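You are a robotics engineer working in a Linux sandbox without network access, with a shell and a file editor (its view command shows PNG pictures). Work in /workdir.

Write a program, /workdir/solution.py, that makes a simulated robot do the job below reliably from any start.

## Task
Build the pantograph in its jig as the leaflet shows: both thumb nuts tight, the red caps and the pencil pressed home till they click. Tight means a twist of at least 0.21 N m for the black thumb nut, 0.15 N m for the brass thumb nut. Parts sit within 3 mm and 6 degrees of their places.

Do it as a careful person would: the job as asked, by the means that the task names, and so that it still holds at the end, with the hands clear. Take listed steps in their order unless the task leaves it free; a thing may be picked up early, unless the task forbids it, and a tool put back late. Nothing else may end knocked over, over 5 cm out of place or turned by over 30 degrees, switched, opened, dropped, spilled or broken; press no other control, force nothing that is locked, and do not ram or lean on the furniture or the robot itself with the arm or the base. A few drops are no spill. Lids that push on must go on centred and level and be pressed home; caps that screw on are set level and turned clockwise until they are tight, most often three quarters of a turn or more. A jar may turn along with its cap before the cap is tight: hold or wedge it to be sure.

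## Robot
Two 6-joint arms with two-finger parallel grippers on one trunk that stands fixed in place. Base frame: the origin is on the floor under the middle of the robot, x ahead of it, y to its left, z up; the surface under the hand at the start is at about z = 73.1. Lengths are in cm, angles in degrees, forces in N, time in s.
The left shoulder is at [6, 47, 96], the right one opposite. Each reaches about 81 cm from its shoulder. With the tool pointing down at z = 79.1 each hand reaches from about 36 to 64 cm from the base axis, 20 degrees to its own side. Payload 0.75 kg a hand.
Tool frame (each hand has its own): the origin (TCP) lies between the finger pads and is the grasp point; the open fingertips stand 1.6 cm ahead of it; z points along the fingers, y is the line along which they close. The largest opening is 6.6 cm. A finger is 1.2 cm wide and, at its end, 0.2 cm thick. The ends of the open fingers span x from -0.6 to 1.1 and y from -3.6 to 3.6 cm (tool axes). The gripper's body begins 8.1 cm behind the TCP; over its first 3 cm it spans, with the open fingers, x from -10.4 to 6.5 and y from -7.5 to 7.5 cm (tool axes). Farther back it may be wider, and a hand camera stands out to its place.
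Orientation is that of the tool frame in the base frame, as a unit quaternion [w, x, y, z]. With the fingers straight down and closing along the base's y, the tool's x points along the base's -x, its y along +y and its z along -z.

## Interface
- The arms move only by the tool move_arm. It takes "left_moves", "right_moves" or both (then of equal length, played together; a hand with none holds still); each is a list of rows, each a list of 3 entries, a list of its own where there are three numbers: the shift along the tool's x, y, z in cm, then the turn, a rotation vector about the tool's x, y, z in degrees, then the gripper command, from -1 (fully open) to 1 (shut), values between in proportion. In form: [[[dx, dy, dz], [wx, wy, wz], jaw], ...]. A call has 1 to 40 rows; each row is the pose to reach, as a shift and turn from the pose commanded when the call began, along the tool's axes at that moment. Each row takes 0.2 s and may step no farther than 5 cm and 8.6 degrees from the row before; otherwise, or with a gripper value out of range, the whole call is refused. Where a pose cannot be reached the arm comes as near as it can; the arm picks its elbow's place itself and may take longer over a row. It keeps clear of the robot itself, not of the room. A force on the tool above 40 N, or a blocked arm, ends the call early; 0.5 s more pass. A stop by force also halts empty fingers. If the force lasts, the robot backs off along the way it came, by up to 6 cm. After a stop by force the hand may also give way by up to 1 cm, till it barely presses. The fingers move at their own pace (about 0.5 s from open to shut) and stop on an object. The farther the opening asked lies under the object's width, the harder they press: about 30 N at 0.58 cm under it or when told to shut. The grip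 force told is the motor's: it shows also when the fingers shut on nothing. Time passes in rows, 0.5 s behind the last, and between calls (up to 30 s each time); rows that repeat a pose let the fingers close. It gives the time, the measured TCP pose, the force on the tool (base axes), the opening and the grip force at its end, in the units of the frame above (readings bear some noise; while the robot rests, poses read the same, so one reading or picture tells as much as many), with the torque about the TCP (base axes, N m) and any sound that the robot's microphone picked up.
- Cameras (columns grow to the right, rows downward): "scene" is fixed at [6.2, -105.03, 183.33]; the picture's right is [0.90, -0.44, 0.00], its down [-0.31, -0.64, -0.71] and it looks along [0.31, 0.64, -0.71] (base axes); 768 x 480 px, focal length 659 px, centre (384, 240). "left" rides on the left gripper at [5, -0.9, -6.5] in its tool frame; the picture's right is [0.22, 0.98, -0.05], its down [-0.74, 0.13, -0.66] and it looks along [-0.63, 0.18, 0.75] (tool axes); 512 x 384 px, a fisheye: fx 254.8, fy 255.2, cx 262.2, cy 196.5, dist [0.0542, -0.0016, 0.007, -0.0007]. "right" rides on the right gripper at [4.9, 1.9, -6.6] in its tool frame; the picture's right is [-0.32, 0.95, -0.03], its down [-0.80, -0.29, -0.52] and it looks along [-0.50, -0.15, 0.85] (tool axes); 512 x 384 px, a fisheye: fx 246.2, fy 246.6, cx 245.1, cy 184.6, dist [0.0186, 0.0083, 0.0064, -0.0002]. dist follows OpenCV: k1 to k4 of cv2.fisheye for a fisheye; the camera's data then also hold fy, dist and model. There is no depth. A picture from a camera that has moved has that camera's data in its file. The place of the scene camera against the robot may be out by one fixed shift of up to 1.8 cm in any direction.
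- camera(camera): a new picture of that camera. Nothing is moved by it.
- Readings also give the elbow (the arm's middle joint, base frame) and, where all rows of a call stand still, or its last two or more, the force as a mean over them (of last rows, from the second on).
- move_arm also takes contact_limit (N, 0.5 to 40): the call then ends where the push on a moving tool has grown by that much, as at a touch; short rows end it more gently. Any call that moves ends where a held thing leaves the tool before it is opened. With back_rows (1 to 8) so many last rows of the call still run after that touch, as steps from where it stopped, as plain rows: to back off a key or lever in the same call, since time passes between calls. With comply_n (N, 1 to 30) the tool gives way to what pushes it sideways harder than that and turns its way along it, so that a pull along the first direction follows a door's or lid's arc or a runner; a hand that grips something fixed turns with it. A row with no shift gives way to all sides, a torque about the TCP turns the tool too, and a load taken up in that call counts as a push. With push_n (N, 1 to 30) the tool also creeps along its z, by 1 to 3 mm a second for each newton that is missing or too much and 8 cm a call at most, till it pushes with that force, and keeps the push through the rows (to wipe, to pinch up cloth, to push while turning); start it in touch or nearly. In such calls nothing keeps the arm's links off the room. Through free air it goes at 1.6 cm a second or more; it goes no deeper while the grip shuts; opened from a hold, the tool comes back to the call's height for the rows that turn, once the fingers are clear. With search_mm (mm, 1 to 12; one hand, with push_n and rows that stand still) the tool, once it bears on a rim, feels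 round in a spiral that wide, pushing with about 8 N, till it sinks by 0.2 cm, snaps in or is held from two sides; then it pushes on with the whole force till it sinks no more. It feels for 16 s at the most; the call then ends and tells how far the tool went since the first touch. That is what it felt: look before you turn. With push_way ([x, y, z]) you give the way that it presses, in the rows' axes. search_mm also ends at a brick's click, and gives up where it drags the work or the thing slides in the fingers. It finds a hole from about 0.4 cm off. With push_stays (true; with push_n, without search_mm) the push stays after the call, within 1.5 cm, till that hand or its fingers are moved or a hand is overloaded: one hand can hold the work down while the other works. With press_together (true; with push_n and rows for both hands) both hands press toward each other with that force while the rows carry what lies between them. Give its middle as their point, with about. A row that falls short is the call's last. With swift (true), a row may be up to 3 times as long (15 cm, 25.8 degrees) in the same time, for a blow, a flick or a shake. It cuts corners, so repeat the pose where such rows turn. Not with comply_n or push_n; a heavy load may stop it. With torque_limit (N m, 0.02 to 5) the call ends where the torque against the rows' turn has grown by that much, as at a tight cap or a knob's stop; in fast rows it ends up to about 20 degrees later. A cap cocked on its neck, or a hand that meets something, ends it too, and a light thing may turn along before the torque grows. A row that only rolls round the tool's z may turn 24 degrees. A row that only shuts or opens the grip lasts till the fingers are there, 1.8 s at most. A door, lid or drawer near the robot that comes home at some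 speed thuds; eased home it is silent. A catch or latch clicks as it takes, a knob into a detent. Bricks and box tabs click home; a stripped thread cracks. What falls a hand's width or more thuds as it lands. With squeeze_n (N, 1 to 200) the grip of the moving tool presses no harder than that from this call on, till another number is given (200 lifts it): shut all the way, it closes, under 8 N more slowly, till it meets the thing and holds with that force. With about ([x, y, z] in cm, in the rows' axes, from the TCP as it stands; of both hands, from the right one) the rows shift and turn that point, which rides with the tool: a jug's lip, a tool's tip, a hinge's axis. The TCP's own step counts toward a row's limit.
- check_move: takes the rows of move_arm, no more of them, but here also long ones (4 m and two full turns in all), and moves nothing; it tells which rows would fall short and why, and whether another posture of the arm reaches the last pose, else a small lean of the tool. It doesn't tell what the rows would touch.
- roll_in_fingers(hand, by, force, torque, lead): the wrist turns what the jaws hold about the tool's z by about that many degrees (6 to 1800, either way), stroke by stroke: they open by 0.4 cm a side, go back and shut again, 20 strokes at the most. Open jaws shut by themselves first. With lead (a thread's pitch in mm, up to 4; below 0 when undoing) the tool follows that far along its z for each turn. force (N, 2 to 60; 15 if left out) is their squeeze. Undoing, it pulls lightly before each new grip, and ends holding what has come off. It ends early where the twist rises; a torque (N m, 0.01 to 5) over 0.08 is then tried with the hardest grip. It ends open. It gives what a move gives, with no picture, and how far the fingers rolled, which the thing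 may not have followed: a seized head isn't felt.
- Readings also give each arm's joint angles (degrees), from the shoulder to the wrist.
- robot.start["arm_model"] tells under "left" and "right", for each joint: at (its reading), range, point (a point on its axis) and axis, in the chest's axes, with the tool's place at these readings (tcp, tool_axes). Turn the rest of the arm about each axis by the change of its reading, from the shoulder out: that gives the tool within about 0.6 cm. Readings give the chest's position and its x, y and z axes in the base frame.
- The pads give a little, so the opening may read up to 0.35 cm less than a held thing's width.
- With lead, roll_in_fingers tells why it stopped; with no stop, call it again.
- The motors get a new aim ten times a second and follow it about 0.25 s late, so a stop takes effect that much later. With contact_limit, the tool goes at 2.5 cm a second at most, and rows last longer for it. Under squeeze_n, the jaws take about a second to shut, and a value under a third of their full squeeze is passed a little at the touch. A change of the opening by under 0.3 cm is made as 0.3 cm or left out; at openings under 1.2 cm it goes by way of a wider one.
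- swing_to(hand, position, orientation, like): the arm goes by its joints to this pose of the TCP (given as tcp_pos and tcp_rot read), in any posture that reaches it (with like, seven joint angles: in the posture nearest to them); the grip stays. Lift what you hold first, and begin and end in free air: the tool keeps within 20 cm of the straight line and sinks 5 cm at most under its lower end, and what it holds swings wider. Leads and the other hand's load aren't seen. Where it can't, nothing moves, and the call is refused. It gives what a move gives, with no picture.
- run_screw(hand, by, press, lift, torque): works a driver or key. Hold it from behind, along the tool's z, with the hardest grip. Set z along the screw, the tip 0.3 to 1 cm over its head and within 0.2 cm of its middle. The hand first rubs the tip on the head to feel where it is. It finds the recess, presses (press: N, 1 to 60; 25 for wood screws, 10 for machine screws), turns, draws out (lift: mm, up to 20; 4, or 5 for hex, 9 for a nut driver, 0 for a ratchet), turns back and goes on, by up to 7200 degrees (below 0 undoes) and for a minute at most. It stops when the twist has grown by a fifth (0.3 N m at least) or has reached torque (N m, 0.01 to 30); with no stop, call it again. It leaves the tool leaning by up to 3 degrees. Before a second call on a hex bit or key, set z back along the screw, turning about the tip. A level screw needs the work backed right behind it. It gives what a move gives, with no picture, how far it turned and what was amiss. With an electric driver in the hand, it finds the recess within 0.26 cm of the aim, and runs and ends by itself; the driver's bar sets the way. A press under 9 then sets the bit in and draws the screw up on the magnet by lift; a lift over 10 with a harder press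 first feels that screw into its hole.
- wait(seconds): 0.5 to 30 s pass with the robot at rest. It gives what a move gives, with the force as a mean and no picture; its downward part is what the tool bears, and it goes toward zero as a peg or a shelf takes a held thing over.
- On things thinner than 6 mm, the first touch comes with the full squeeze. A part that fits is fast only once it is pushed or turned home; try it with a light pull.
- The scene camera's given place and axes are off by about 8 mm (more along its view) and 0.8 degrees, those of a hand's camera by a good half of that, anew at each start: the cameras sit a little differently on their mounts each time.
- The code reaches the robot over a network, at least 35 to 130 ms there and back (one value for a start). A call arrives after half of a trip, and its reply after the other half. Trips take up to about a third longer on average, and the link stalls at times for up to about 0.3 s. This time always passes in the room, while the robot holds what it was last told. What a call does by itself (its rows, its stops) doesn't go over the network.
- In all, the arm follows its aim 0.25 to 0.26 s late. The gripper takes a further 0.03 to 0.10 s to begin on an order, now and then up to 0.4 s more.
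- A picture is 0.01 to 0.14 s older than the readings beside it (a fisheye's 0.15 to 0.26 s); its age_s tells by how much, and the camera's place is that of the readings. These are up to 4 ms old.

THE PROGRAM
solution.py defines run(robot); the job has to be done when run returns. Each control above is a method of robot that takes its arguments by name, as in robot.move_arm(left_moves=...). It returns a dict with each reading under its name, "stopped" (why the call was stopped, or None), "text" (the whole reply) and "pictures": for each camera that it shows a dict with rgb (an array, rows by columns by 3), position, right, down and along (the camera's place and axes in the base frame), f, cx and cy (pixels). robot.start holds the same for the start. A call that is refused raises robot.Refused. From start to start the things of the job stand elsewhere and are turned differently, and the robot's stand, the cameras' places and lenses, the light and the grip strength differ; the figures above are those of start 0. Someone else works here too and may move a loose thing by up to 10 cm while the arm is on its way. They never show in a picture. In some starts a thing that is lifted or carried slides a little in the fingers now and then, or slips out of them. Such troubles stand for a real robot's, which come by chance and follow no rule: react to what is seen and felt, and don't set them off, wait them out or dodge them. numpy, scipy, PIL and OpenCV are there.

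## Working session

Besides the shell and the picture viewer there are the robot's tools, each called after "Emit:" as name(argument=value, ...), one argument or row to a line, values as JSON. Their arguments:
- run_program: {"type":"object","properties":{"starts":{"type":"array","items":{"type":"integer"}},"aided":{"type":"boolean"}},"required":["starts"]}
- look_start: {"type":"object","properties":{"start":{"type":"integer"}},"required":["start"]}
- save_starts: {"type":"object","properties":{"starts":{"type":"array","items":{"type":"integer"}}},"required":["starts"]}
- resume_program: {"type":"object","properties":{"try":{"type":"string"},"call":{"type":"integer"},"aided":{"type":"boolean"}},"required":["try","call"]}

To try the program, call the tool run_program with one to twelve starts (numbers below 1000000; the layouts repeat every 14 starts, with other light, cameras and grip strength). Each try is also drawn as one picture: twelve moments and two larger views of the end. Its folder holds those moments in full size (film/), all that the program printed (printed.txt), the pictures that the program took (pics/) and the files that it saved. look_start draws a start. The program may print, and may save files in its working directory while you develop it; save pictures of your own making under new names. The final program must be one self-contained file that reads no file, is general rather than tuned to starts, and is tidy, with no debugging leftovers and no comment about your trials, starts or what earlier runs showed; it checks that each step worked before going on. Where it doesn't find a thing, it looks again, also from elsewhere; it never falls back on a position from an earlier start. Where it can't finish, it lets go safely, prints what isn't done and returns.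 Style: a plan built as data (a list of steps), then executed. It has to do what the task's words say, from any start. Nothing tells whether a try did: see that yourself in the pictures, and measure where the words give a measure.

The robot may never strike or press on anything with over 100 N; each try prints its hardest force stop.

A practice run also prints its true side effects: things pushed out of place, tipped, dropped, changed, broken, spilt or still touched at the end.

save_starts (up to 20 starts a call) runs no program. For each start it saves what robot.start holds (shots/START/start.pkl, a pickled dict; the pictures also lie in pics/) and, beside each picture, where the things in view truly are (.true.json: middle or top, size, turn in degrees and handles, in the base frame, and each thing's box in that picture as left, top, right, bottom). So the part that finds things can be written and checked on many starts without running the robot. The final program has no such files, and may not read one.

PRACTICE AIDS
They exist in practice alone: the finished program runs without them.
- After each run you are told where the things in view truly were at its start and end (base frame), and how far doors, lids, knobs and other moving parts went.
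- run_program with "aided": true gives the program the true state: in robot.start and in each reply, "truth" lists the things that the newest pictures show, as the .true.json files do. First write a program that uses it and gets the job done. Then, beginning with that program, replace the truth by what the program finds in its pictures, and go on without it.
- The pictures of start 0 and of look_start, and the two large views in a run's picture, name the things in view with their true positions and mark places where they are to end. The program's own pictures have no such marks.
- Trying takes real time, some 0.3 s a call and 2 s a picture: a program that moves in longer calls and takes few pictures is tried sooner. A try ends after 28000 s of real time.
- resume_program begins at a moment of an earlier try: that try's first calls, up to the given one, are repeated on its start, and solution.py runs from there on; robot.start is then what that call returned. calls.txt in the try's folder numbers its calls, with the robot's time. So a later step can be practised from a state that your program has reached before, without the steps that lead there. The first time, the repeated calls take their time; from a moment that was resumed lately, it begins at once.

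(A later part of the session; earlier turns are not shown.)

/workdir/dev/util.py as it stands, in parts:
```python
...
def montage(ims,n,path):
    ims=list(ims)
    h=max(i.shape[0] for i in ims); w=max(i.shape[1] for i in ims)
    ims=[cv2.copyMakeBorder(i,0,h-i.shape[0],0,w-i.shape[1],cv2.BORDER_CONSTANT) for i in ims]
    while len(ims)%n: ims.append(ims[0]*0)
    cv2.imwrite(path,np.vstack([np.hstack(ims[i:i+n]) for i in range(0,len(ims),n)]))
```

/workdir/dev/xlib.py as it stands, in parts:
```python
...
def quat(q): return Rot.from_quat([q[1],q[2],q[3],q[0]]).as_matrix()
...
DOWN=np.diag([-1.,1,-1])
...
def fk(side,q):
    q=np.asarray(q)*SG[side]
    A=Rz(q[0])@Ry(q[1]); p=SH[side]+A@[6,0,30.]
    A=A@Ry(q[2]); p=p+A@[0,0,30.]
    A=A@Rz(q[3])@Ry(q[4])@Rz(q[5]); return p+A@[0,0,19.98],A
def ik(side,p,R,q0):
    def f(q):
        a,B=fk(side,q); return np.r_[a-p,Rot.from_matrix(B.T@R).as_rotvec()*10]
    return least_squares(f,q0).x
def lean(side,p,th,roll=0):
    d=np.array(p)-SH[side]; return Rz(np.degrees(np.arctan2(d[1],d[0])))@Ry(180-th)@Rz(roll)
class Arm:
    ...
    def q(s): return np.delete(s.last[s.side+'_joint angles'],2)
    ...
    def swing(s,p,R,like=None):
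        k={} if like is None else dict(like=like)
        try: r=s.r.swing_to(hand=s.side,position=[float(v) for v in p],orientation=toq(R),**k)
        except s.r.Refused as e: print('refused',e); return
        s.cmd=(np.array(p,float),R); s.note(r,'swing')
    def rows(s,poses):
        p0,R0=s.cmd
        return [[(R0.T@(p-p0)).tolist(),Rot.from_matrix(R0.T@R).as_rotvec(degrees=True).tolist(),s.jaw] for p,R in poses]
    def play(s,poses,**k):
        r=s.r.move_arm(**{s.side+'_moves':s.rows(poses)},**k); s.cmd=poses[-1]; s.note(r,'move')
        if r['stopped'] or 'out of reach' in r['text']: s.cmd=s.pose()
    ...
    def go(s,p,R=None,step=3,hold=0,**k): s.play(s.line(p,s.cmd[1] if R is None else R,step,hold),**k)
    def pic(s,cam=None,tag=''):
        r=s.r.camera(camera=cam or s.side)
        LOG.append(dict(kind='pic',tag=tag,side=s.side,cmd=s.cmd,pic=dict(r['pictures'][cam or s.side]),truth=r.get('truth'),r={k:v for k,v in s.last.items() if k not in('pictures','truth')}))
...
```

```bash
cd /workdir; head -c 6200 runs/005_start0/printed.txt; cat > dev/mont.py <<'EOF'
import sys; from util import *
L=pickle.load(open(glob.glob(f'/workdir/runs/{sys.argv[1]}*/log.pkl')[0],'rb'))
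sel=sys.argv[2] if len(sys.argv)>2 else 'hand'
ims=[]
for i,e in enumerate([e for e in L if e['kind']=='pic']):
    if ('dist' in e['pic'])==(sel=='hand'):
        im=e['pic']['rgb'][...,::-1].copy(); cv2.putText(im,f"{i} {e.get('tag','')}",(5,20),0,.6,(0,0,255),2); ims.append(im)
if len(sys.argv)>3: ims=eval('ims['+sys.argv[3]+']')
montage(ims,3 if sel=='hand' else 2,'/workdir/tmp/a.png' if sel=='hand' else '/workdir/tmp/b.png')
EOF
cd dev; python3 mont.py 005;  python3 mont.py 005 scene 2:8
```

```text
(array([28.55, -4.62, 94.77]), array([[-1.  ,  0.  , -0.01],
       [ 0.  ,  1.  ,  0.02],
       [ 0.01,  0.02, -1.  ]])) (array([28.6 , -4.58, 94.82]), array([[-1.  ,  0.  , -0.01],
       [-0.  ,  1.  ,  0.02],
       [ 0.01,  0.02, -1.  ]]))
(array([ 33.2, -48.3, 103.7]), array([[-1.  , -0.  , -0.01],
       [-0.  ,  1.  ,  0.  ],
       [ 0.01,  0.  , -1.  ]])) (array([ 33.16, -48.3 , 103.7 ]), array([[-1.  , -0.  , -0.01],
       [-0.  ,  1.  ,  0.  ],
       [ 0.01,  0.  , -1.  ]]))
swing left 2.4 None p [34.92 29.92 94.06] err [-0.08 -0.08 -0.94] [ 1.03  1.6  -0.11] F [7.2, -4.6, 0.8] q [ 30.6   1.4 111.8   0.   68.8  30.4] w 6.59 []
swing right 3.9 None p [ 44.48 -30.4   87.62] err [-0.52 -0.4  -0.38] [-0.48  1.19 -0.24] F [-8.1, -3.8, 0.1] q [23.3 20.5 98.3  0.1 62.6 -0.1] w 6.59 []
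right hand would fall short: row 1 (row 1: the arm is stretched; short by 23.2 cm and 0.0 degrees; no clear posture reaches the last pose from here)
move right 5.0 None p [ 44.93 -30.01  84.07] err [-0.07 -0.01  0.07] [0.09 0.14 0.1 ] F [2.1, 1.2, 3.6] q [ 23.5  24.2 100.1   0.1  55.8  -0.2] w 6.59 []
wait right 7.6 None p [ 44.94 -30.02  83.97] err [-0.06 -0.02 -0.03] [0.09 0.14 0.1 ] F [2.5, 0.8, 3.4] q [ 23.5  24.3 100.1   0.1  55.7  -0.2] w 6.59 []
wait right 10.2 None p [ 44.94 -30.02  83.97] err [-0.06 -0.02 -0.03] [0.09 0.14 0.1 ] F [1.3, 1.0, 3.6] q [ 23.5  24.3 100.1   0.1  55.7  -0.2] w 6.59 []
wait right 12.8 None p [ 44.94 -30.03  83.97] err [-0.06 -0.03 -0.03] [0.09 0.14 0.1 ] F [1.4, 1.6, 2.9] q [ 23.5  24.3 100.1   0.1  55.7  -0.2] w 6.59 []
0
[[ 0.25  0.5   0.75  1.    1.25  1.5   1.25  1.    0.75  0.5   0.25  0.   -0.25 -0.5  -0.75 -1.   -1.5  -1.   -0.5   0.  ]
 [ 0.16  0.37  0.57  0.85  1.21  1.46  1.45  1.2   0.93  0.65  0.38  0.13 -0.14 -0.37 -0.6  -0.91 -1.42 -1.25 -0.72 -0.22]]
1
[[ 0.25  0.5   0.75  1.    1.25  1.5   1.25  1.    0.75  0.5   0.25  0.   -0.25 -0.5  -0.75 -1.   -1.5  -1.   -0.5   0.  ]
 [ 0.38  0.61  0.91  1.15  1.3   1.63  1.64  1.57  1.56  1.58  1.58  1.6   1.61  1.61  1.66  1.44  1.12  1.    0.97  0.93]]
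2
[[ 0.25  0.5   0.75  1.    1.25  1.5   1.25  1.    0.75  0.5   0.25  0.   -0.25 -0.5  -0.75 -1.   -1.5  -1.   -0.5   0.  ]
 [ 0.27  0.3   0.66  0.99  1.2   1.54  1.53  1.44  1.17  1.21  1.05  0.89  0.22 -0.13 -0.16 -0.21 -1.01 -0.96 -0.64 -0.19]]
3
[[ 0.5   1.    1.5   2.    2.5   3.    2.5   2.    1.5   1.    0.5   0.   -0.5  -1.   -1.5  -2.   -3.   -2.   -1.    0.  ]
 [ 0.25  0.39  1.51  1.51  2.12  2.64  2.5   1.93  1.65  1.08  0.8   0.23 -0.21 -0.76 -1.2  -1.64 -2.76 -2.23 -1.24 -0.1 ]]
4
[[ 0.5   1.    1.5   2.    2.5   3.    2.5   2.    1.5   1.    0.5   0.   -0.5  -1.   -1.5  -2.   -3.   -2.   -1.    0.  ]
 [ 0.39  0.81  0.78  1.61  2.18  2.59  2.7   2.59  1.65  1.4   0.92  0.13  0.09 -0.79 -1.07 -1.67 -2.48 -2.25 -1.32 -0.26]]
5
[[ 0.5   1.    1.5   2.    2.5   3.    2.5   2.    1.5   1.    0.5   0.   -0.5  -1.   -1.5  -2.   -3.   -2.   -1.    0.  ]
 [ 0.48  0.94  1.36  1.85  2.17  2.56  2.57  2.64  1.96  0.81  0.66  0.49 -0.83 -0.73 -1.3  -2.09 -2.58 -2.74 -0.91 -0.57]]
move right 112.5 None p [ 57.51 -10.58  80.99] err [-0.49 -0.58 -1.01] [-1.03  1.64 -0.19] F [-8.6, -6.5, 2.0] q [35.3 46.7 72.2  0.1 28.  -0.1] w 6.59 []
wait right 115.1 None p [ 57.59 -10.48  81.01] err [-0.41 -0.48 -0.99] [-0.96  1.4  -0.18] F [-9.3, -8.6, 1.7] q [35.3 46.9 71.9  0.1 28.  -0.1] w 6.59 []
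wait right 117.7 None p [ 57.59 -10.48  81.01] err [-0.41 -0.48 -0.99] [-0.96  1.4  -0.18] F [-10.6, -7.4, 2.5] q [35.3 46.9 71.9  0.1 28.  -0.1] w 6.59 []
wait right 120.3 None p [ 57.59 -10.48  81.01] err [-0.41 -0.48 -0.99] [-0.96  1.4  -0.18] F [-10.1, -6.9, 2.7] q [35.3 46.9 71.9  0.1 28.  -0.1] w 6.59 []
0
[[ 0.25  0.5   0.75  1.    1.25  1.5   1.25  1.    0.75  0.5   0.25  0.   -0.25 -0.5  -0.75 -1.   -1.5  -1.   -0.5   0.  ]
 [ 0.1   0.37  0.71  0.83  1.27  1.38  1.4   1.24  0.85  0.69  0.38  0.21 -0.18 -0.35 -0.69 -0.95 -1.36 -1.15 -0.71 -0.1 ]]
1
[[ 0.25  0.5   0.75  1.    1.25  1.5   1.25  1.    0.75  0.5   0.25  0.   -0.25 -0.5  -0.75 -1.   -1.5  -1.   -0.5   0.  ]
 [ 0.56  0.73  1.04  1.22  1.38  1.71  1.87  1.84  1.85  1.83  1.84  1.91  1.94  1.89  1.96  1.86  1.69  1.69  1.69  1.63]]
2
[[ 0.25  0.5   0.75  1.    1.25  1.5   1.25  1.    0.75  0.5   0.25  0.   -0.25 -0.5  -0.75 -1.   -1.5  -1.   -0.5   0.  ]
 [ 0.43  0.48  0.96  1.13  1.15  1.56  1.53  1.4   1.23  1.16  0.87  0.33  0.35 -0.13 -0.23 -0.2  -0.81 -0.84 -0.57 -0.08]]
3
[[ 0.5   1.    1.5   2.    2.5   3.    2.5   2.    1.5   1.    0.5   0.   -0.5  -1.   -1.5  -2.   -3.   -2.   -1.    0.  ]
 [ 0.17  0.55  1.13  1.88  2.45  2.76  2.4   2.44  2.19  1.18  0.62  0.32  0.04 -1.12 -1.47 -1.94 -2.56 -2.01 -0.98 -0.59]]
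4
[[ 0.5   1.    1.5   2.    2.5   3.    2.5   2.    1.5   1.    0.5   0.   -0.5  -1.   -1.5  -2.   -3.   -2.   -1.    0.  ]
 [ 0.58  0.56  0.89  1.75  2.62  2.49  2.79  1.93  1.8   1.04  0.74  0.66 -0.16 -0.64 -1.43 -1.42 -2.24 -2.22 -1.36 -0.3 ]]
5
[[ 0.5   1.    1.5   2.    2.5   3.    2.5   2.    1.5   1.    0.5   0.   -0.5  -1.   -1.5  -2.   -3.   -2.   -1.    0.  ]
 [ 0.48  0.12  1.23  1.42  1.44  2.68  1.98  1.75  1.18  0.85  0.03  0.57  0.   -0.95 -1.82 -2.68 -2.9  -2.41 -0.96 -0.41]]
move right 219.3 None p [ 57.6  -10.29  84.61] err [-0.4  -0.29 -3.39] [-1.85  2.5   0.43] F [11.5, 8.1, -1.6] q [35.4 42.3 74.7  0.3 26.1 -0.7] w 6.59 []
move right 220.9 None p [ 61.5  -12.16  87.25] err [-0.5  -0.16 -2.75] [-1.62  2.46  0.21] F [4.4, 3.8, -1.9] q [32.1 40.4 83.9 -1.6 -1.4  1.4] w 6.59 []
move right 224.3 None p [ 61.98 -12.12  89.59] err [-0.02 -0.12 -0.41] [-0.66  0.41 -0.03] F [2.2, 1.2, 2.8] q [ 31.9  41.   90.2  -0.1 -25.5  89.6] w 6.59 []
move right 227.5 None p [ 59.94 -13.86  85.65] err [-0.06  0.14 -0.35] [-0.64  0.23  0.22] F [2.4, 2.1, 2.1] q [ 31.6  41.2  96.1   0.2 -26.9 169.3] w 6.59 []
move right 228.9 None p [ 59.46 -14.21  82.9 ] err [-0.54 -0.21 -1.1 ] [-0.6   0.72  0.24] F [-8.1, -4.6, 2.0] q [ 31.5  41.   87.6   2.1   2.2 167.6] w 6.59 []
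move right 230.2 None p [ 63.51 -10.34  80.95] err [-0.49 -0.34 -1.05] [-1.54  0.61  0.57] F [-10.3, -8.3, 3.8] q [ 32.6  52.5  68.3  -0.9  10.4 169.7] w 6.59 []
move right 232.2 None p [47.67 -5.61 79.1 ] err [-0.33 -0.61 -2.9 ] [
```

View /workdir/tmp/a.png

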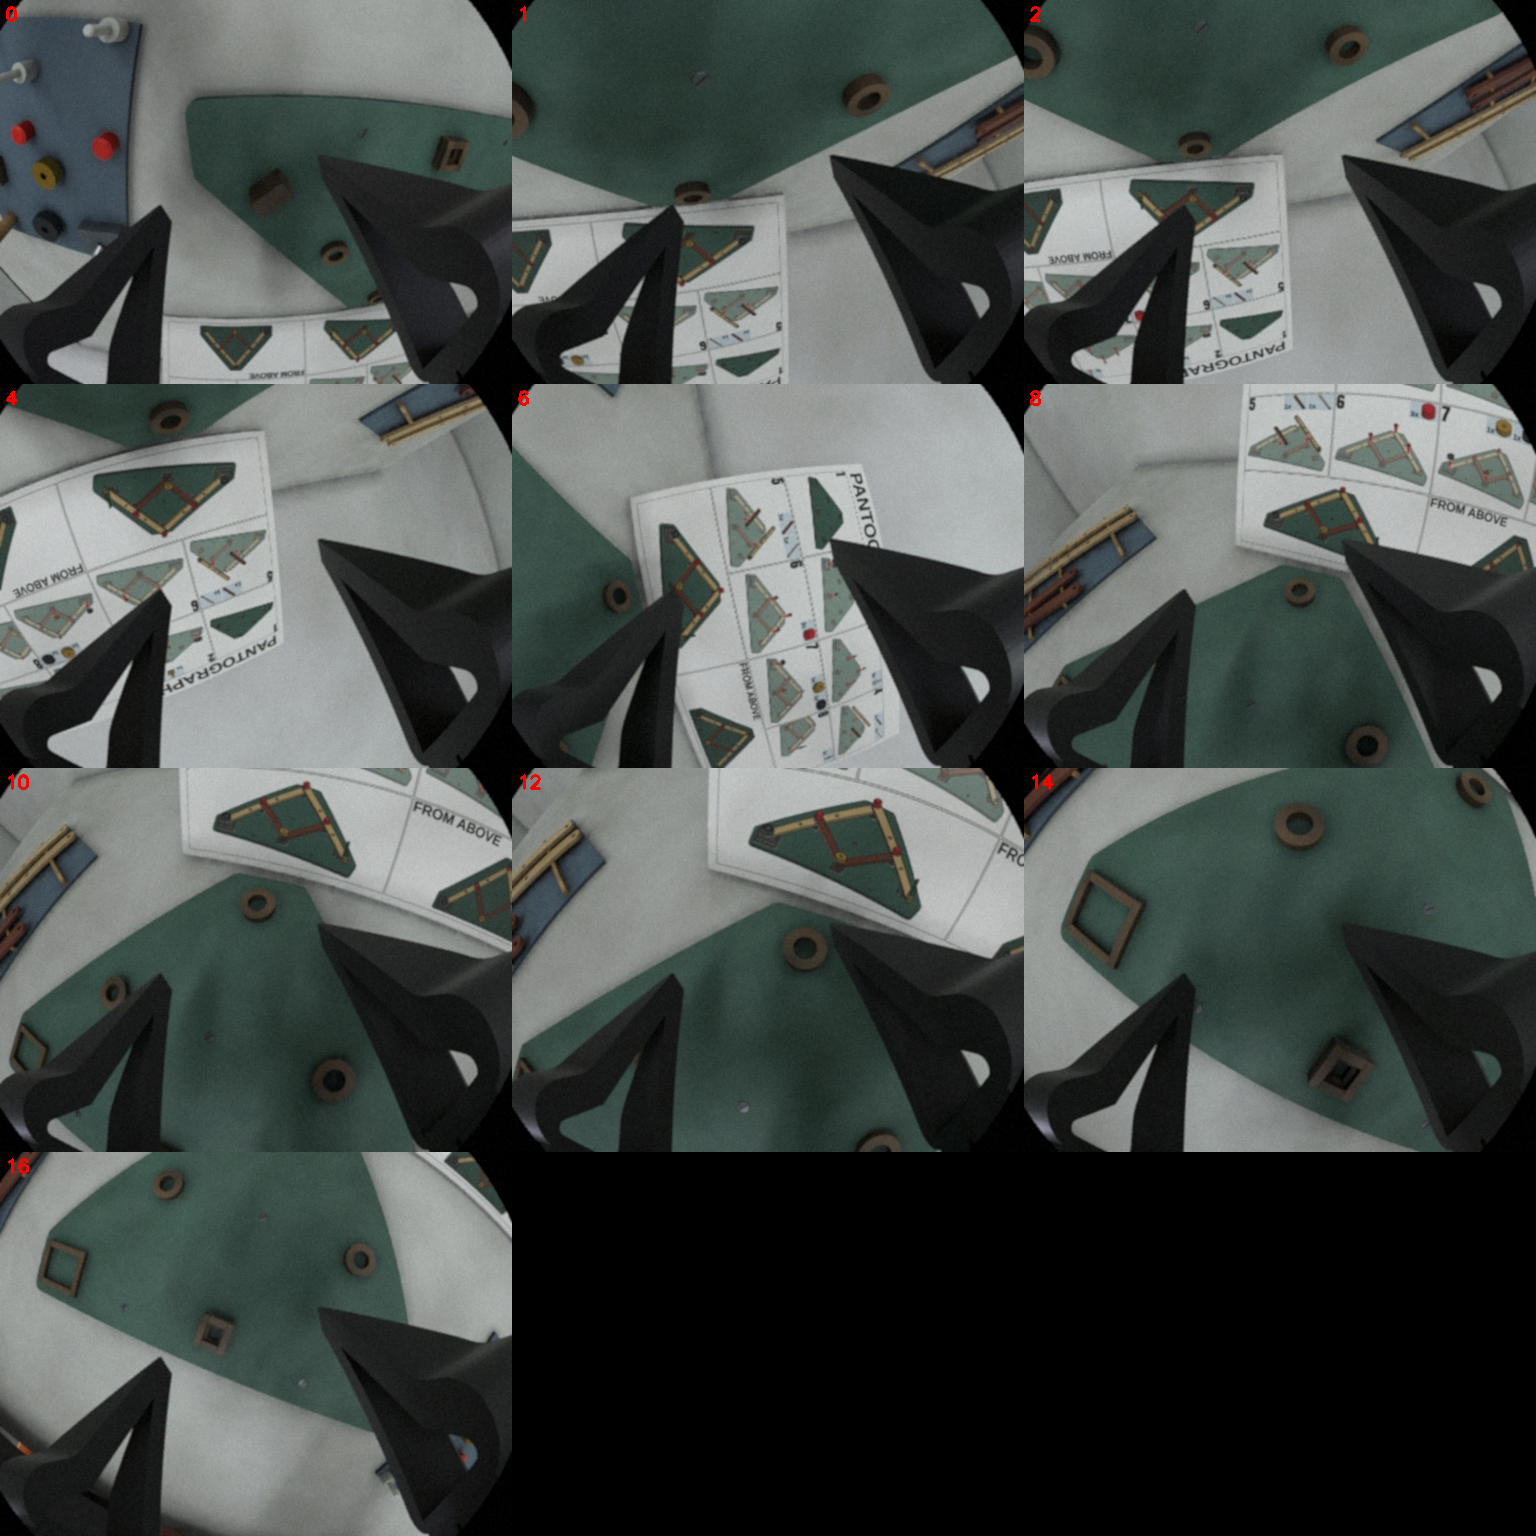

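View /workdir/tmp/b.png

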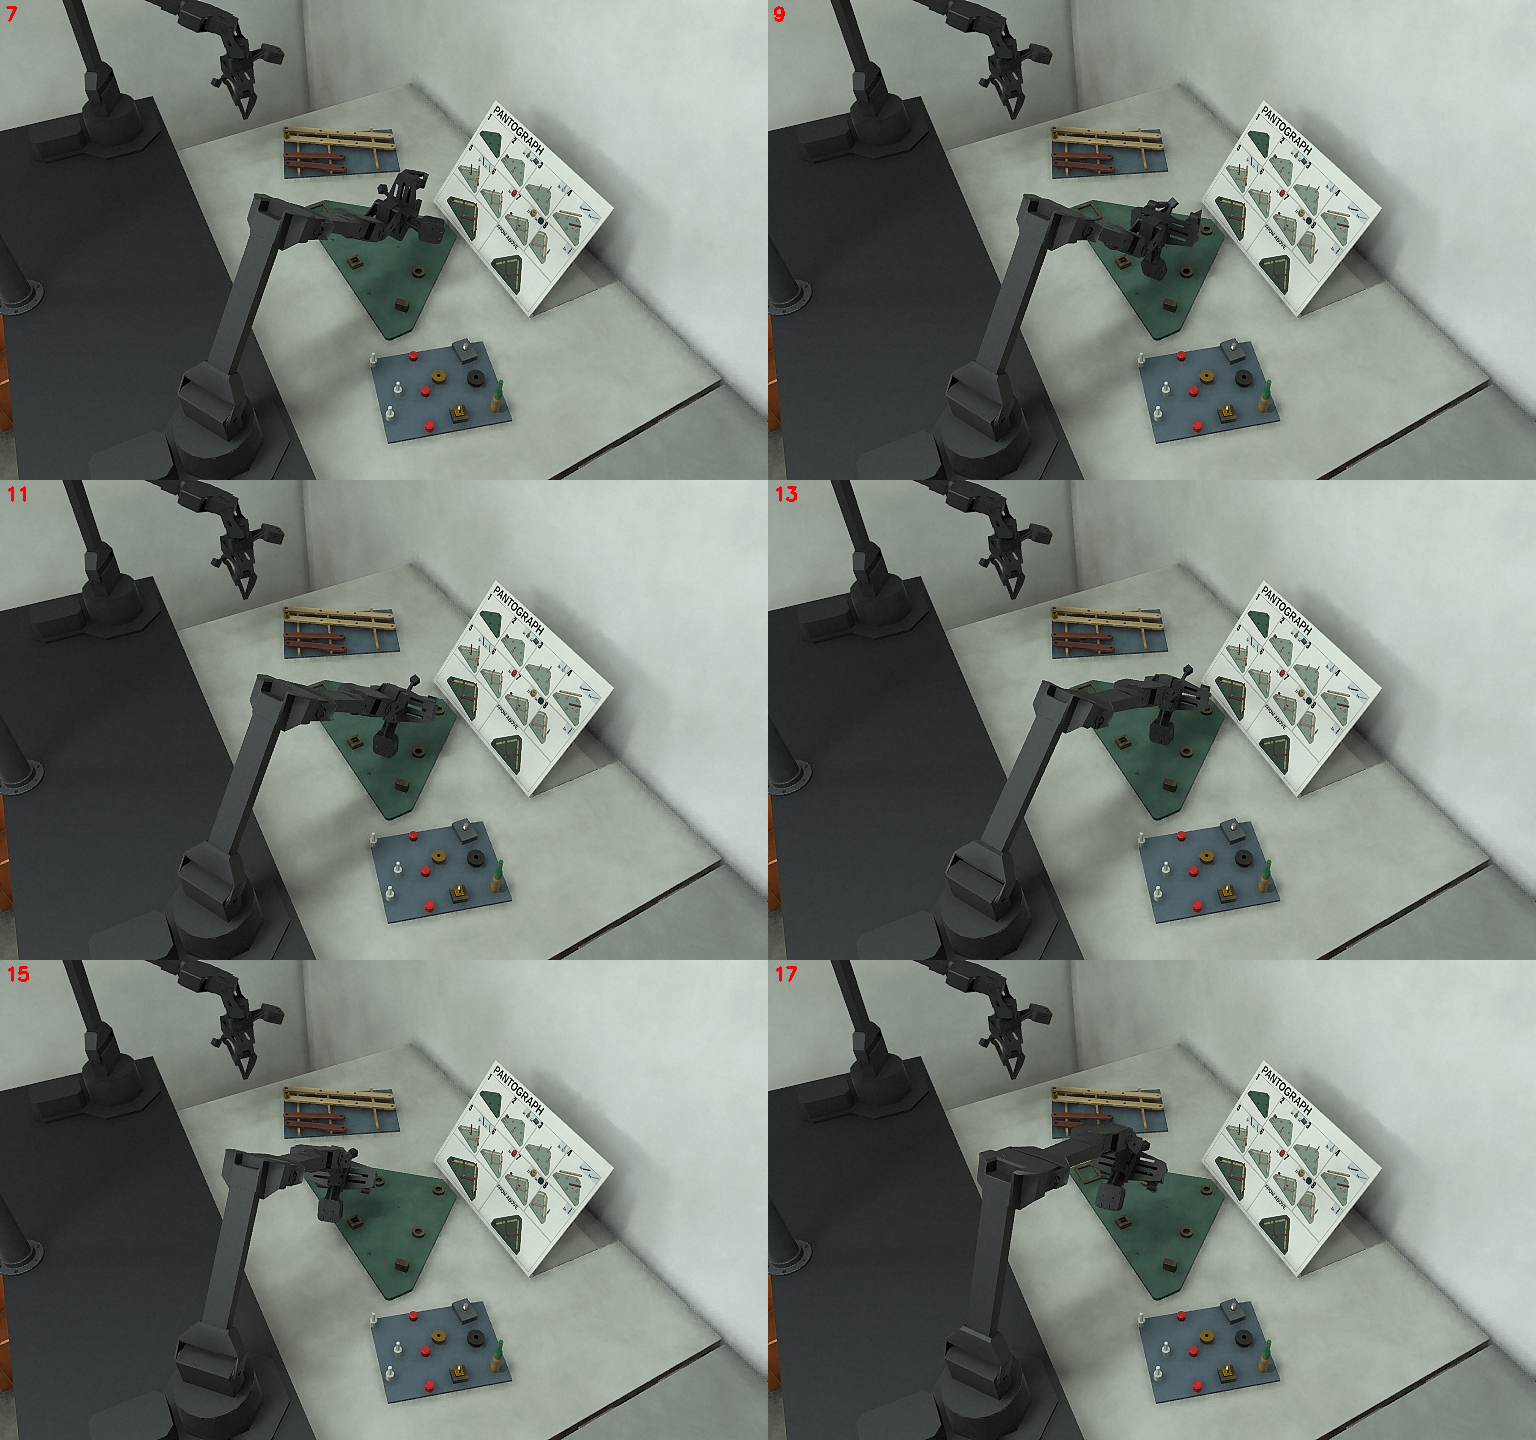

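```bash
cd /workdir/dev; python3 -c "
from xlib import *
L=pickle.load(open('../runs/005_start0/log.pkl','rb'))
M=[e for e in L if e['kind']=='move']
for e in M[1:21]+M[101:121]:
    r=e['r']; q=np.delete(r['right_joint angles'],2); qc=ik('right',*e['cmd'],q)
    p=np.array(r['right_tcp_pos']);R=quat(r['right_tcp_rot'])
    print(q-qc,p-e['cmd'][0],Rot.from_matrix(R@e['cmd'][1].T).as_rotvec(degrees=True),r['right_force'],r['right_ft_torque'])
print([e['pic'] for e in L if e['kind']=='pic'][0].keys())
"
```

```text
[-0.1   0.2  -0.03  0.1   0.04 -0.2 ] [-0.07 -0.08 -0.16] [-0.05  0.22 -0.15] [-0.8, -0.3, 2.3] [-0.02, 0.15, -0.03]
[-0.15  0.2   0.07  0.1   0.04  0.1 ] [-0.07 -0.12 -0.16] [-0.05  0.22 -0.4 ] [0.5, 0.1, 2.3] [0.02, 0.1, -0.02]
[-0.2   0.3   0.07  0.1   0.24  0.1 ] [-0.12 -0.17 -0.22] [-0.1   0.45 -0.4 ] [-3.8, -1.9, 1.5] [0.13, -0.19, -0.03]
[-0.15  0.4   0.07  0.1  -0.06  0.1 ] [-0.08 -0.13 -0.25] [-0.07  0.34 -0.31] [2.6, 0.3, 3.8] [-0.06, 0.18, -0.02]
[-0.1   0.4   0.07  0.1  -0.06  0.2 ] [-0.09 -0.05 -0.24] [-0.07  0.34 -0.32] [-2.6, -0.2, 2.6] [0.03, -0.08, -0.03]
[-0.05  0.4   0.07  0.1   0.04 -0.  ] [-0.15 -0.07 -0.31] [-0.1   0.45 -0.09] [3.2, 0.7, 2.3] [-0.05, 0.16, -0.01]
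[ 0.2   0.4   0.07  0.1  -0.06 -0.1 ] [-0.22  0.1  -0.31] [-0.1   0.45  0.16] [1.5, 1.2, 2.9] [-0.06, 0.19, -0.1]
[ 0.15  0.4   0.07  0.1  -0.16 -0.1 ] [-0.19  0.1  -0.33] [-0.07  0.34  0.27] [2.9, 2.5, 2.5] [-0.05, 0.15, -0.04]
[ 0.2   0.4   0.07  0.1  -0.26 -0.1 ] [-0.15  0.1  -0.34] [-0.07  0.34  0.18] [2.6, 1.6, 3.2] [-0.06, 0.21, -0.05]
[ 0.15  0.4   0.07  0.1   0.14 -0.1 ] [-0.28  0.04 -0.33] [-0.12  0.56  0.19] [-4.8, -2.2, 1.1] [0.06, -0.13, 0.06]
[ 0.1   0.5   0.07  0.1   0.14 -0.1 ] [-0.27  0.03 -0.35] [-0.12  0.56  0.1 ] [-0.3, -0.4, 2.9] [-0.05, 0.15, 0.03]
[ 0.15  0.5   0.07  0.1   0.14 -0.1 ] [-0.25  0.04 -0.34] [-0.12  0.56  0.1 ] [-2.0, -1.0, 1.1] [0.03, 0.05, -0.03]
[ 0.1   0.5   0.07  0.1   0.14 -0.1 ] [-0.25  0.02 -0.34] [-0.12  0.56  0.13] [-0.7, -0.6, 1.7] [-0.04, 0.1, -0.02]
[ 0.15  0.5   0.07  0.1   0.14 -0.1 ] [-0.26  0.04 -0.34] [-0.11  0.56  0.13] [-1.6, -1.2, 1.4] [-0.04, 0.08, -0.04]
[ 0.2   0.5   0.07  0.1   0.14 -0.1 ] [-0.26  0.05 -0.38] [-0.11  0.56  0.15] [-1.0, -0.9, 1.7] [-0.05, 0.06, 0.0]
[ 0.15  0.5   0.07  0.1   0.14 -0.1 ] [-0.25  0.01 -0.37] [-0.11  0.56  0.18] [-0.8, -0.7, 1.2] [-0.04, 0.07, -0.07]
[ 0.15  0.5   0.07  0.1   0.14 -0.2 ] [-0.24  0.01 -0.35] [-0.11  0.56  0.21] [0.5, -0.1, 1.4] [-0.08, 0.13, -0.01]
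[-0.25  0.5   0.07  0.1   0.14 -0.1 ] [-0.14 -0.22 -0.37] [-0.11  0.56 -0.29] [0.7, -0.3, 1.8] [-0.02, 0.11, -0.04]
[-0.15  0.5   0.07  0.1   0.14 -0.2 ] [-0.15 -0.2  -0.33] [-0.11  0.56 -0.1 ] [-0.6, -1.2, 1.9] [0.0, 0.14, -0.03]
[-0.25  0.5   0.07  0.1   0.14 -0.1 ] [-0.16 -0.2  -0.37] [-0.12  0.56 -0.12] [-0.2, 0.3, 1.8] [-0.06, 0.13, 0.0]
[-0.05  1.    0.07  0.1   0.14 -0.2 ] [-0.29 -0.14 -0.77] [-0.43  0.96  0.02] [-0.3, -0.6, -0.5] [0.09, -0.17, 0.02]
[-0.05  1.    0.07  0.1  -0.06 -0.2 ] [-0.26 -0.13 -0.77] [-0.43  0.97  0.05] [3.5, 0.6, -0.2] [-0.05, 0.2, -0.01]
[-0.05  1.    0.07  0.1   0.24 -0.2 ] [-0.33 -0.16 -0.77] [-0.44  1.08  0.1 ] [-0.4, -0.8, 0.0] [0.08, -0.17, 0.01]
[-0.05  1.    0.07  0.1  -0.06 -0.3 ] [-0.24 -0.12 -0.77] [-0.42  0.97  0.12] [4.7, 1.2, 1.7] [-0.05, 0.2, -0.03]
[-0.05  1.    0.07  0.1   0.24 -0.3 ] [-0.32 -0.16 -0.77] [-0.43  1.08  0.26] [0.3, -0.3, -0.2] [0.08, -0.15, 0.02]
[-0.05  1.    0.07  0.1  -0.06 -0.3 ] [-0.23 -0.13 -0.77] [-0.28  0.88  0.29] [3.8, 1.1, 1.0] [-0.06, 0.18, -0.06]
[-0.05  1.    0.07  0.1  -0.06  0.2 ] [-0.23 -0.12 -0.77] [-0.28  0.88 -0.21] [4.2, 1.6, 0.7] [-0.01, 0.2, -0.01]
[-0.05  1.    0.07  0.1   0.14  0.5 ] [-0.33 -0.15 -0.77] [-0.44  1.08 -0.69] [0.7, -0.2, -0.9] [0.1, -0.14, -0.06]
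[-0.05  1.    0.07  0.1   0.04  0.4 ] [-0.28 -0.14 -0.77] [-0.42  0.97 -0.49] [4.1, 1.6, 0.3] [-0.01, 0.22, -0.04]
[-0.05  1.    0.07  0.2   0.04 -0.2 ] [-0.29 -0.11 -0.77] [-0.22  1.12 -0.07] [3.3, 1.2, -0.5] [-0.04, 0.0, 0.02]
[-0.05  1.    0.07 -0.1   0.04  0.3 ] [-0.24 -0.17 -0.75] [-0.41  0.85 -0.21] [2.0, 0.8, 0.0] [0.09, -0.11, -0.04]
[-0.05  1.    0.07  0.1   0.04  0.3 ] [-0.26 -0.12 -0.75] [-0.43  0.96 -0.48] [2.3, 0.8, -0.3] [-0.02, -0.04, 0.0]
[-0.05  1.    0.07  0.2   0.04 -0.3 ] [-0.26 -0.11 -0.76] [-0.24  1.12  0.07] [2.0, 1.0, 0.6] [-0.04, -0.03, 0.0]
[-0.05  1.    0.07 -0.1   0.04  0.2 ] [-0.24 -0.18 -0.74] [-0.53  0.82 -0.18] [2.3, 0.2, -0.5] [0.09, -0.1, -0.03]
[-0.05  1.    0.07  0.    0.04  0.2 ] [-0.27 -0.13 -0.74] [-0.36  1.09 -0.34] [1.9, 1.0, 0.4] [-0.04, -0.06, 0.0]
[-0.05  1.    0.07  0.2   0.04 -0.  ] [-0.28 -0.11 -0.76] [-0.23  1.01 -0.12] [2.7, 0.2, -0.3] [-0.03, -0.03, 0.02]
[-0.05  1.    0.07 -0.1   0.04  0.4 ] [-0.26 -0.15 -0.75] [-0.46  0.95 -0.43] [3.0, 0.7, 0.0] [0.0, -0.08, 0.01]
[-0.05  1.    0.07  0.2   0.04 -0.8 ] [-0.28 -0.08 -0.74] [-0.23  1.01  0.57] [2.6, 1.6, 0.7] [-0.05, -0.03, 0.05]
[-0.05  1.    0.07 -0.1   0.04 -0.  ] [-0.25 -0.15 -0.76] [-0.53  0.82  0.05] [2.1, 0.0, 0.0] [0.05, -0.11, 0.0]
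[-0.05  1.    0.07  0.1   0.04 -0.5 ] [-0.28 -0.1  -0.76] [-0.35  1.1   0.46] [0.5, 0.1, -0.5] [-0.02, -0.05, 0.05]
dict_keys(['position', 'right', 'down', 'along', 'f', 'cx', 'cy', 'fy', 'dist', 'model', 'age_s', 'rgb'])
```

```bash
cd /workdir/dev; cat >> xlib.py <<'EOF'
def jac(side,q):
    p,R=fk(side,q); J=np.zeros((6,6))
    for j in range(6):
        d=np.zeros(6); d[j]=1e-3; a,B=fk(side,q+d)
        J[:3,j]=(a-p)/100/np.radians(1e-3); J[3:,j]=Rot.from_matrix(B@R.T).as_rotvec()/np.radians(1e-3)
    return J
def tau(side,r):
    return jac(side,np.delete(r[side+'_joint angles'],2)).T@np.r_[r[side+'_force'],r[side+'_ft_torque']]
EOF
python3 -c "
from xlib import *
L=pickle.load(open('../runs/005_start0/log.pkl','rb'))
M=[e for e in L if e['kind']=='move']
for e in M[141:182]+M[-8:]:
    r=e['r']; q=np.delete(r['right_joint angles'],2); qc=ik('right',*e['cmd'],q)
    print(qc[1:3],q-qc,tau('right',r))
"
```

```text
[46.31 71.55] [-0.13  0.59  0.35 -0.    0.16  0.1 ] [-0.24 -0.81  0.51 -0.05  0.52 -0.01]
[46.56 71.55] [-0.13  0.44  0.35  0.1  -0.04  0.  ] [-0.12 -1.08 -0.09 -0.07  0.26 -0.04]
[46.81 71.55] [-0.13  0.39  0.35  0.2   0.06 -0.1 ] [-0.05 -1.16  0.03 -0.03  0.2  -0.01]
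[47.06 71.55] [-0.13  0.34  0.35 -0.   -0.04 -0.2 ] [-0.44 -1.03 -0.09 -0.05  0.19  0.02]
[47.31 71.55] [-0.03  0.29  0.35 -0.   -0.04  0.1 ] [ 0.04 -1.24 -0.33 -0.04  0.04 -0.04]
[47.56 71.55] [-0.03  0.24  0.35 -0.   -0.24  0.1 ] [ 0.01 -1.95 -1.41 -0.03 -0.4  -0.03]
[47.81 71.55] [-0.03  0.29  0.35 -0.    0.06  0.1 ] [ 0.54 -1.01  0.21  0.1   0.27  0.01]
[47.56 71.55] [-0.03  0.74  0.25 -0.    0.46  0.1 ] [0.26 0.29 2.11 0.05 1.16 0.01]
[47.31 71.55] [-0.03  0.99  0.35 -0.3   0.26  0.3 ] [-0.36 -0.45  0.41 -0.03  0.45  0.01]
[47.06 71.55] [-0.03  1.24  0.35 -0.3   0.26  0.3 ] [-0.23  0.83  1.24  0.    0.53  0.03]
[46.81 71.55] [-0.03  1.49  0.35 -0.3   0.06  0.3 ] [-0.19  0.07 -0.48 -0.06 -0.2  -0.03]
[46.56 71.55] [-0.03  1.74  0.35 -0.3   0.06  0.3 ] [ 0.25  0.16 -0.24 -0.05 -0.26 -0.07]
[46.31 71.55] [-0.03  1.99  0.35 -0.3   0.26  0.3 ] [-0.18  1.06  0.43 -0.06  0.07 -0.05]
[46.06 71.55] [-0.03  2.24  0.25 -0.3   0.56  0.4 ] [-0.45  1.97  1.77 -0.13  0.63 -0.05]
[45.81 71.55] [-0.03  2.49  0.35 -0.3   0.26  0.3 ] [-0.15  1.42  0.25 -0.06 -0.06 -0.03]
[45.56 71.55] [-0.03  2.74  0.35 -0.3   0.46  0.3 ] [ 0.47  2.65  1.9   0.04  0.57 -0.04]
[45.31 71.55] [-0.03  2.99  0.25  0.2   0.26 -0.  ] [ 0.12  1.99 -0.07  0.03 -0.34  0.01]
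[44.81 71.55] [-0.03  3.29  0.25  0.1   0.16 -0.1 ] [ 0.18  2.77  0.67  0.08 -0.08  0.05]
[45.31 71.55] [-0.03  2.69  0.25  0.1   0.06 -0.1 ] [-0.19  1.28 -1.3  -0.1  -0.94 -0.05]
[45.81 71.55] [-0.03  2.19  0.25 -0.1   0.26  0.  ] [ 0.47  1.33  0.34  0.   -0.14 -0.07]
[46.31 71.55] [-0.03  1.69  0.25 -0.   -0.04  0.  ] [ 0.63  0.81  0.01  0.09 -0.14 -0.02]
[46.31 71.8 ] [-0.03  1.69  0.   -0.3  -0.04  0.2 ] [-0.67 -0.83 -1.5  -0.05 -0.81  0.02]
[46.31 72.05] [-0.03  1.69 -0.05  0.   -0.04  0.2 ] [ 0.08 -0.94 -2.03 -0.05 -1.08 -0.06]
[46.31 72.3 ] [-0.03  1.69  0.2   0.   -0.24  0.1 ] [-0.47  0.02 -1.18 -0.05 -0.73  0.01]
[46.31 72.55] [-0.03  1.69 -0.05 -0.3   0.46  0.4 ] [-0.33  0.3  -0.22 -0.06 -0.28 -0.01]
[46.31 72.8 ] [-0.03  1.69 -0.3  -0.3   0.46  0.4 ] [-0.52 -1.2  -1.96 -0.11 -0.91 -0.03]
[46.31 73.05] [-0.03  1.69 -0.15 -0.3   0.06  0.3 ] [-0.51 -0.48 -2.16 -0.09 -1.17 -0.01]
[46.31 72.8 ] [-0.03  1.69  0.1  -0.3   0.06  0.3 ] [-0.07  0.52  0.01 -0.02 -0.21 -0.02]
[46.31 72.55] [-0.03  1.69  0.25 -0.3   0.56  0.4 ] [-0.82  1.41  2.58 -0.14  1.22 -0.01]
[46.31 72.3 ] [-0.03  1.69  0.4   0.1   0.46  0.2 ] [-0.12  0.99  1.3  -0.05  0.74 -0.02]
[46.31 72.05] [-0.03  1.69  0.45 -0.    0.16 -0.1 ] [-0.14  1.27  0.8   0.03  0.38  0.04]
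[46.31 71.8 ] [-0.03  1.69  0.5  -0.1   0.26  0.  ] [-0.55  2.12  3.1  -0.07  1.43 -0.  ]
[46.31 71.55] [-0.03  1.79  0.25 -0.1   0.66  0.  ] [ 0.04  1.91  3.01 -0.01  1.44 -0.  ]
[46.31 71.3 ] [-0.03  1.69  0.5  -0.1   0.36  0.  ] [ 0.22  0.24  0.8   0.02  0.57 -0.01]
[46.31 71.05] [-0.03  1.79  0.25 -0.2   0.56  0.1 ] [-0.2   2.15  3.09 -0.03  1.39 -0.01]
[46.31 70.8 ] [-0.03  1.79  0.4   0.2   0.26 -0.  ] [ 0.05  1.43  1.03 -0.04  0.44 -0.04]
[46.31 70.55] [-0.03  1.79  0.65  0.2   0.26 -0.  ] [0.45 1.9  2.45 0.06 1.07 0.01]
[46.31 70.05] [-0.03  1.79  0.45 -0.    0.36  0.  ] [-0.61  1.79  2.04 -0.07  1.    0.01]
[46.31 70.55] [-0.03  1.79  0.05 -0.1   0.06  0.  ] [ 0.49 -0.94 -2.2   0.04 -1.09 -0.02]
[46.31 71.05] [-0.03  1.69 -0.15  0.3   0.06 -0.1 ] [ 0.2  -0.64 -2.44 -0.02 -1.33 -0.04]
[46.31 71.55] [-0.03  1.69 -0.15 -0.4  -0.04  0.4 ] [-0.2  -0.75 -2.16 -0.05 -1.29 -0.01]
[39.08 74.92] [-0.03  3.22 -0.22  0.3   0.1  -0.7 ] [-0.06 -0.47 -3.41  0.04 -1.93  0.04]
[38.22 83.71] [ 0.09  2.18  0.19 -1.6   0.53  1.4 ] [ 0.62  0.94 -0.6  -0.06 -0.11 -0.05]
[40.65 90.34] [-0.11  0.35 -0.14 -0.1   0.5  -0.4 ] [-0.04 -1.81 -1.6  -0.08 -0.47 -0.09]
[40.7  96.46] [ 0.17  0.5  -0.36  0.2   0.26 -0.7 ] [ 0.36 -1.74 -1.82 -0.1  -0.7  -0.06]
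[40.48 86.58] [ 0.07  0.52  1.02  2.1  -0.74 -2.4 ] [ 0.13 -0.13  2.1   0.06  0.82  0.06]
[52.23 67.3 ] [ 0.06  0.27  1.   -0.9  -0.07 -0.3 ] [-0.87 -0.76  2.06 -0.21  1.02 -0.16]
[40.06 81.7 ] [-0.2   2.94  0.1  -0.1  -0.73 -0.2 ] [ 0.11  0.98 -2.49 -0.03 -1.78 -0.04]
[25.54 87.43] [ 0.2   2.66  0.17  0.1  -0.73 -0.  ] [-0.29 -0.14 -3.08 -0.03 -2.14  0.04]
```

```bash
cd /workdir; cat > dev/x3.py <<'EOF'
def main(robot):
    L=Arm(robot,'left'); R=Arm(robot,'right')
    L.swing([35,30,95],DOWN)
    R.swing([45,-30,88],lean('right',[45,-30,88],0))
    R.jaw=1
    for (p,th) in (([50,-19,80],0),([57,-4,80],45),([52,9,80],55)):
        R.go(np.array(p)+[0,0,3],lean('right',p,th))
        for z in [79,77,76,75,74,73,72,71,70,69,67,65]:
            R.go([p[0],p[1],z],step=1); 
            print('    ',R.q()-ik('right',*R.cmd,R.q()),tau('right',R.last))
            if z in(77,75,73,70,67): R.pic(tag=str(z))
            if R.last['stopped'] or 'out of reach' in R.last['text'] or np.linalg.norm(R.last['right_force'])>32: break
        R.pic(tag='end')
        if th>50:
            R.play([R.cmd]*10,push_n=20,push_way=(R.cmd[1].T@[0,0,-1]).tolist()); R.pic(tag='push'); R.pic('scene')
        R.go([p[0],p[1],84])
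    R.swing([52,9,86],lean('right',[52,9,0],55))
    for q1 in(62,66,68,69,70,71,72):
        print(q1,robot.check_move(right_moves=R.rows([fk('right',[45,q1,38,0,5,0])]))['text'])
EOF
cat dev/xlib.py dev/x3.py > solution.py
```

```text
(no output)
```

Emit:
run_program(
  starts=[0],
  aided=true,
)

```text
start 0: the program ran to its end; ended at 32 s after 45 calls; force stops 1, the hardest at 40 N; side effects: none; picture: runs/006_start0/film.png
truly, at the start (base frame, cm): anchor block middle [55.3, -42.8, 75.3], turned 87.0 degrees; tracer pin middle [47.1, -54.4, 75.6], turned -104.0 degrees; pivot pin middle [37.7, -37.4, 75.6], turned 173.0 degrees; pivot pin middle [39.0, -45.3, 75.6], turned -62.0 degrees; pivot pin middle [35.4, -49.3, 75.6], turned -35.0 degrees; anchor bar middle [60.8, 34.8, 74.9], turned -32.0 degrees; pencil bar middle [59.5, 30.5, 75.7], turned 147.0 degrees; short bar middle [51.1, 27.9, 74.9], turned 152.0 degrees; short bar middle [49.9, 23.8, 74.9], turned 147.0 degrees; black thumb nut middle [53.8, -49.4, 74.6], turned 120.0 degrees; brass thumb nut middle [47.5, -46.0, 74.6], turned 23.0 degrees; pivot cap middle [45.5, -39.5, 74.5], turned -75.0 degrees; pivot cap middle [43.8, -47.6, 74.5], turned -125.0 degrees; pivot cap middle [41.0, -54.3, 74.5], turned -140.0 degrees; green pencil middle [53.9, -56.1, 78.8], turned 166.0 degrees; parts board middle [46.6, -47.7, 75.8], turned -104.0 degrees
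truly, at the end (base frame, cm): anchor block middle [55.3, -42.8, 75.3], turned 87.0 degrees; tracer pin middle [47.1, -54.4, 75.6], turned -104.0 degrees; pivot pin middle [37.7, -37.4, 75.6], turned 173.0 degrees; pivot pin middle [39.0, -45.3, 75.6], turned -62.0 degrees; pivot pin middle [35.4, -49.3, 75.6], turned -35.0 degrees; anchor bar middle [60.8, 34.8, 74.9], turned -32.0 degrees; pencil bar middle [59.5, 30.5, 75.7], turned 147.0 degrees; short bar middle [51.1, 27.9, 74.9], turned 152.0 degrees; short bar middle [49.9, 23.8, 74.9], turned 147.0 degrees; black thumb nut middle [53.8, -49.4, 74.6], turned 120.0 degrees; brass thumb nut middle [47.5, -46.0, 74.6], turned 23.0 degrees; pivot cap middle [45.5, -39.5, 74.5], turned -75.0 degrees; pivot cap middle [43.8, -47.6, 74.5], turned -125.0 degrees; pivot cap middle [41.0, -54.3, 74.5], turned -140.0 degrees; green pencil middle [53.9, -56.1, 78.8], turned 166.0 degrees; parts board middle [58.6, 27.9, 73.9], turned -109.0 degrees
[ 0.4  -0.66  0.09 -1.2   0.57  0.9 ] [-0.39  0.08  2.37  0.02  1.27  0.03]
move right 25.7 None p [51.67  9.24 76.65] err [-0.33  0.24  0.65] [-0.29 -0.31  0.46] F [-9.6, -12.7, 4.5] q [51.  66.2 52.8 -1.3  6.   0.9] w 0.0 ['stops so far: 1, the hardest at 40 N']
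     [ 0.4  -0.84  0.45 -1.3   0.38  0.9 ] [-0.39  0.05  2.45 -0.    1.32  0.01]
move right 26.5 None p [51.74  9.28 75.64] err [-0.26  0.28  0.64] [-0.29 -0.31  0.46] F [-8.8, -12.6, 4.6] q [51.  67.8 51.6 -1.5  5.7  1.1] w 0.0 ['stops so far: 1, the hardest at 40 N']
     [ 0.4  -0.66  0.12 -1.5   0.64  1.1 ] [-0.82 -0.01  2.26 -0.06  1.21 -0.04]
move right 27.4 None p [51.7   9.31 74.64] err [-0.3   0.31  0.64] [-0.33 -0.22  0.48] F [-10.3, -14.0, 7.0] q [51.  69.2 50.7 -1.7  5.2  1.3] w 0.0 ['stops so far: 1, the hardest at 40 N']
     [ 0.4  -0.74  0.2  -1.7   0.63  1.3 ] [-0.57 -1.05  1.94  0.01  1.17  0.02]
move right 28.2 None p [51.75  9.46 74.77] err [-0.25  0.46  1.77] [ 0.16 -0.55  0.39] F [-14.1, -19.7, 14.5] q [51.  69.4 50.5 -2.   4.7  1.6] w 0.0 ['right hand out of reach, approached as far as the arm can: row 1 (row 1: joint 2 at its end (1 is at the shoulder); short by 0.3 cm and 0.0 degrees)', 'stops so far: 1, the hardest at 40 N']
     [-0.04  0.14 -0.06  0.77 -0.01 -0.93] [-0.85 -4.36  1.21  0.04  1.37  0.04]
move right 29.2 None p [51.72  9.5  74.81] err [-0.03  0.04  0.04] [ 0.25 -0.05  0.12] F [-15.4, -20.9, 15.6] q [51.1 69.3 50.6 -2.   4.4  1.7] w 0.0 ['right hand out of reach, approached as far as the arm can: row 1 (row 1: joint 2 at its end (1 is at the shoulder); short by 0.0 cm and 0.0 degrees)', 'stops so far: 1, the hardest at 40 N']
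move right 30.8 None p [51.81  8.47 80.08] err [-0.19 -0.53 -3.92] [-1.63  1.16 -0.17] F [10.1, 12.7, -6.3] q [50.4 60.8 56.1  1.8  9.5 -2.5] w 0.0 ['stops so far: 1, the hardest at 40 N']
swing right 31.7 None p [51.56  8.18 81.53] err [-0.44 -0.82 -4.47] [-2.64  2.16 -0.27] F [3.4, 3.7, -4.5] q [50.5 58.6 56.3 -0.4 13.6  0.4] w 0.0 ['stops so far: 1, the hardest at 40 N']
62 every row is in reach
66 every row is in reach
68 every row is in reach
69 every row is in reach
70 every row is in reach
71 right hand would fall short: row 1 (row 1: joint 2 at its end (1 is at the shoulder); short by 0.5 cm and 1.0 degrees; no clear posture reaches the last pose from here)
72 right hand would fall short: row 1 (row 1: joint 2 at its end (1 is at the shoulder); short by 1.0 cm and 1.0 degrees; no clear posture reaches the last pose from here)
```

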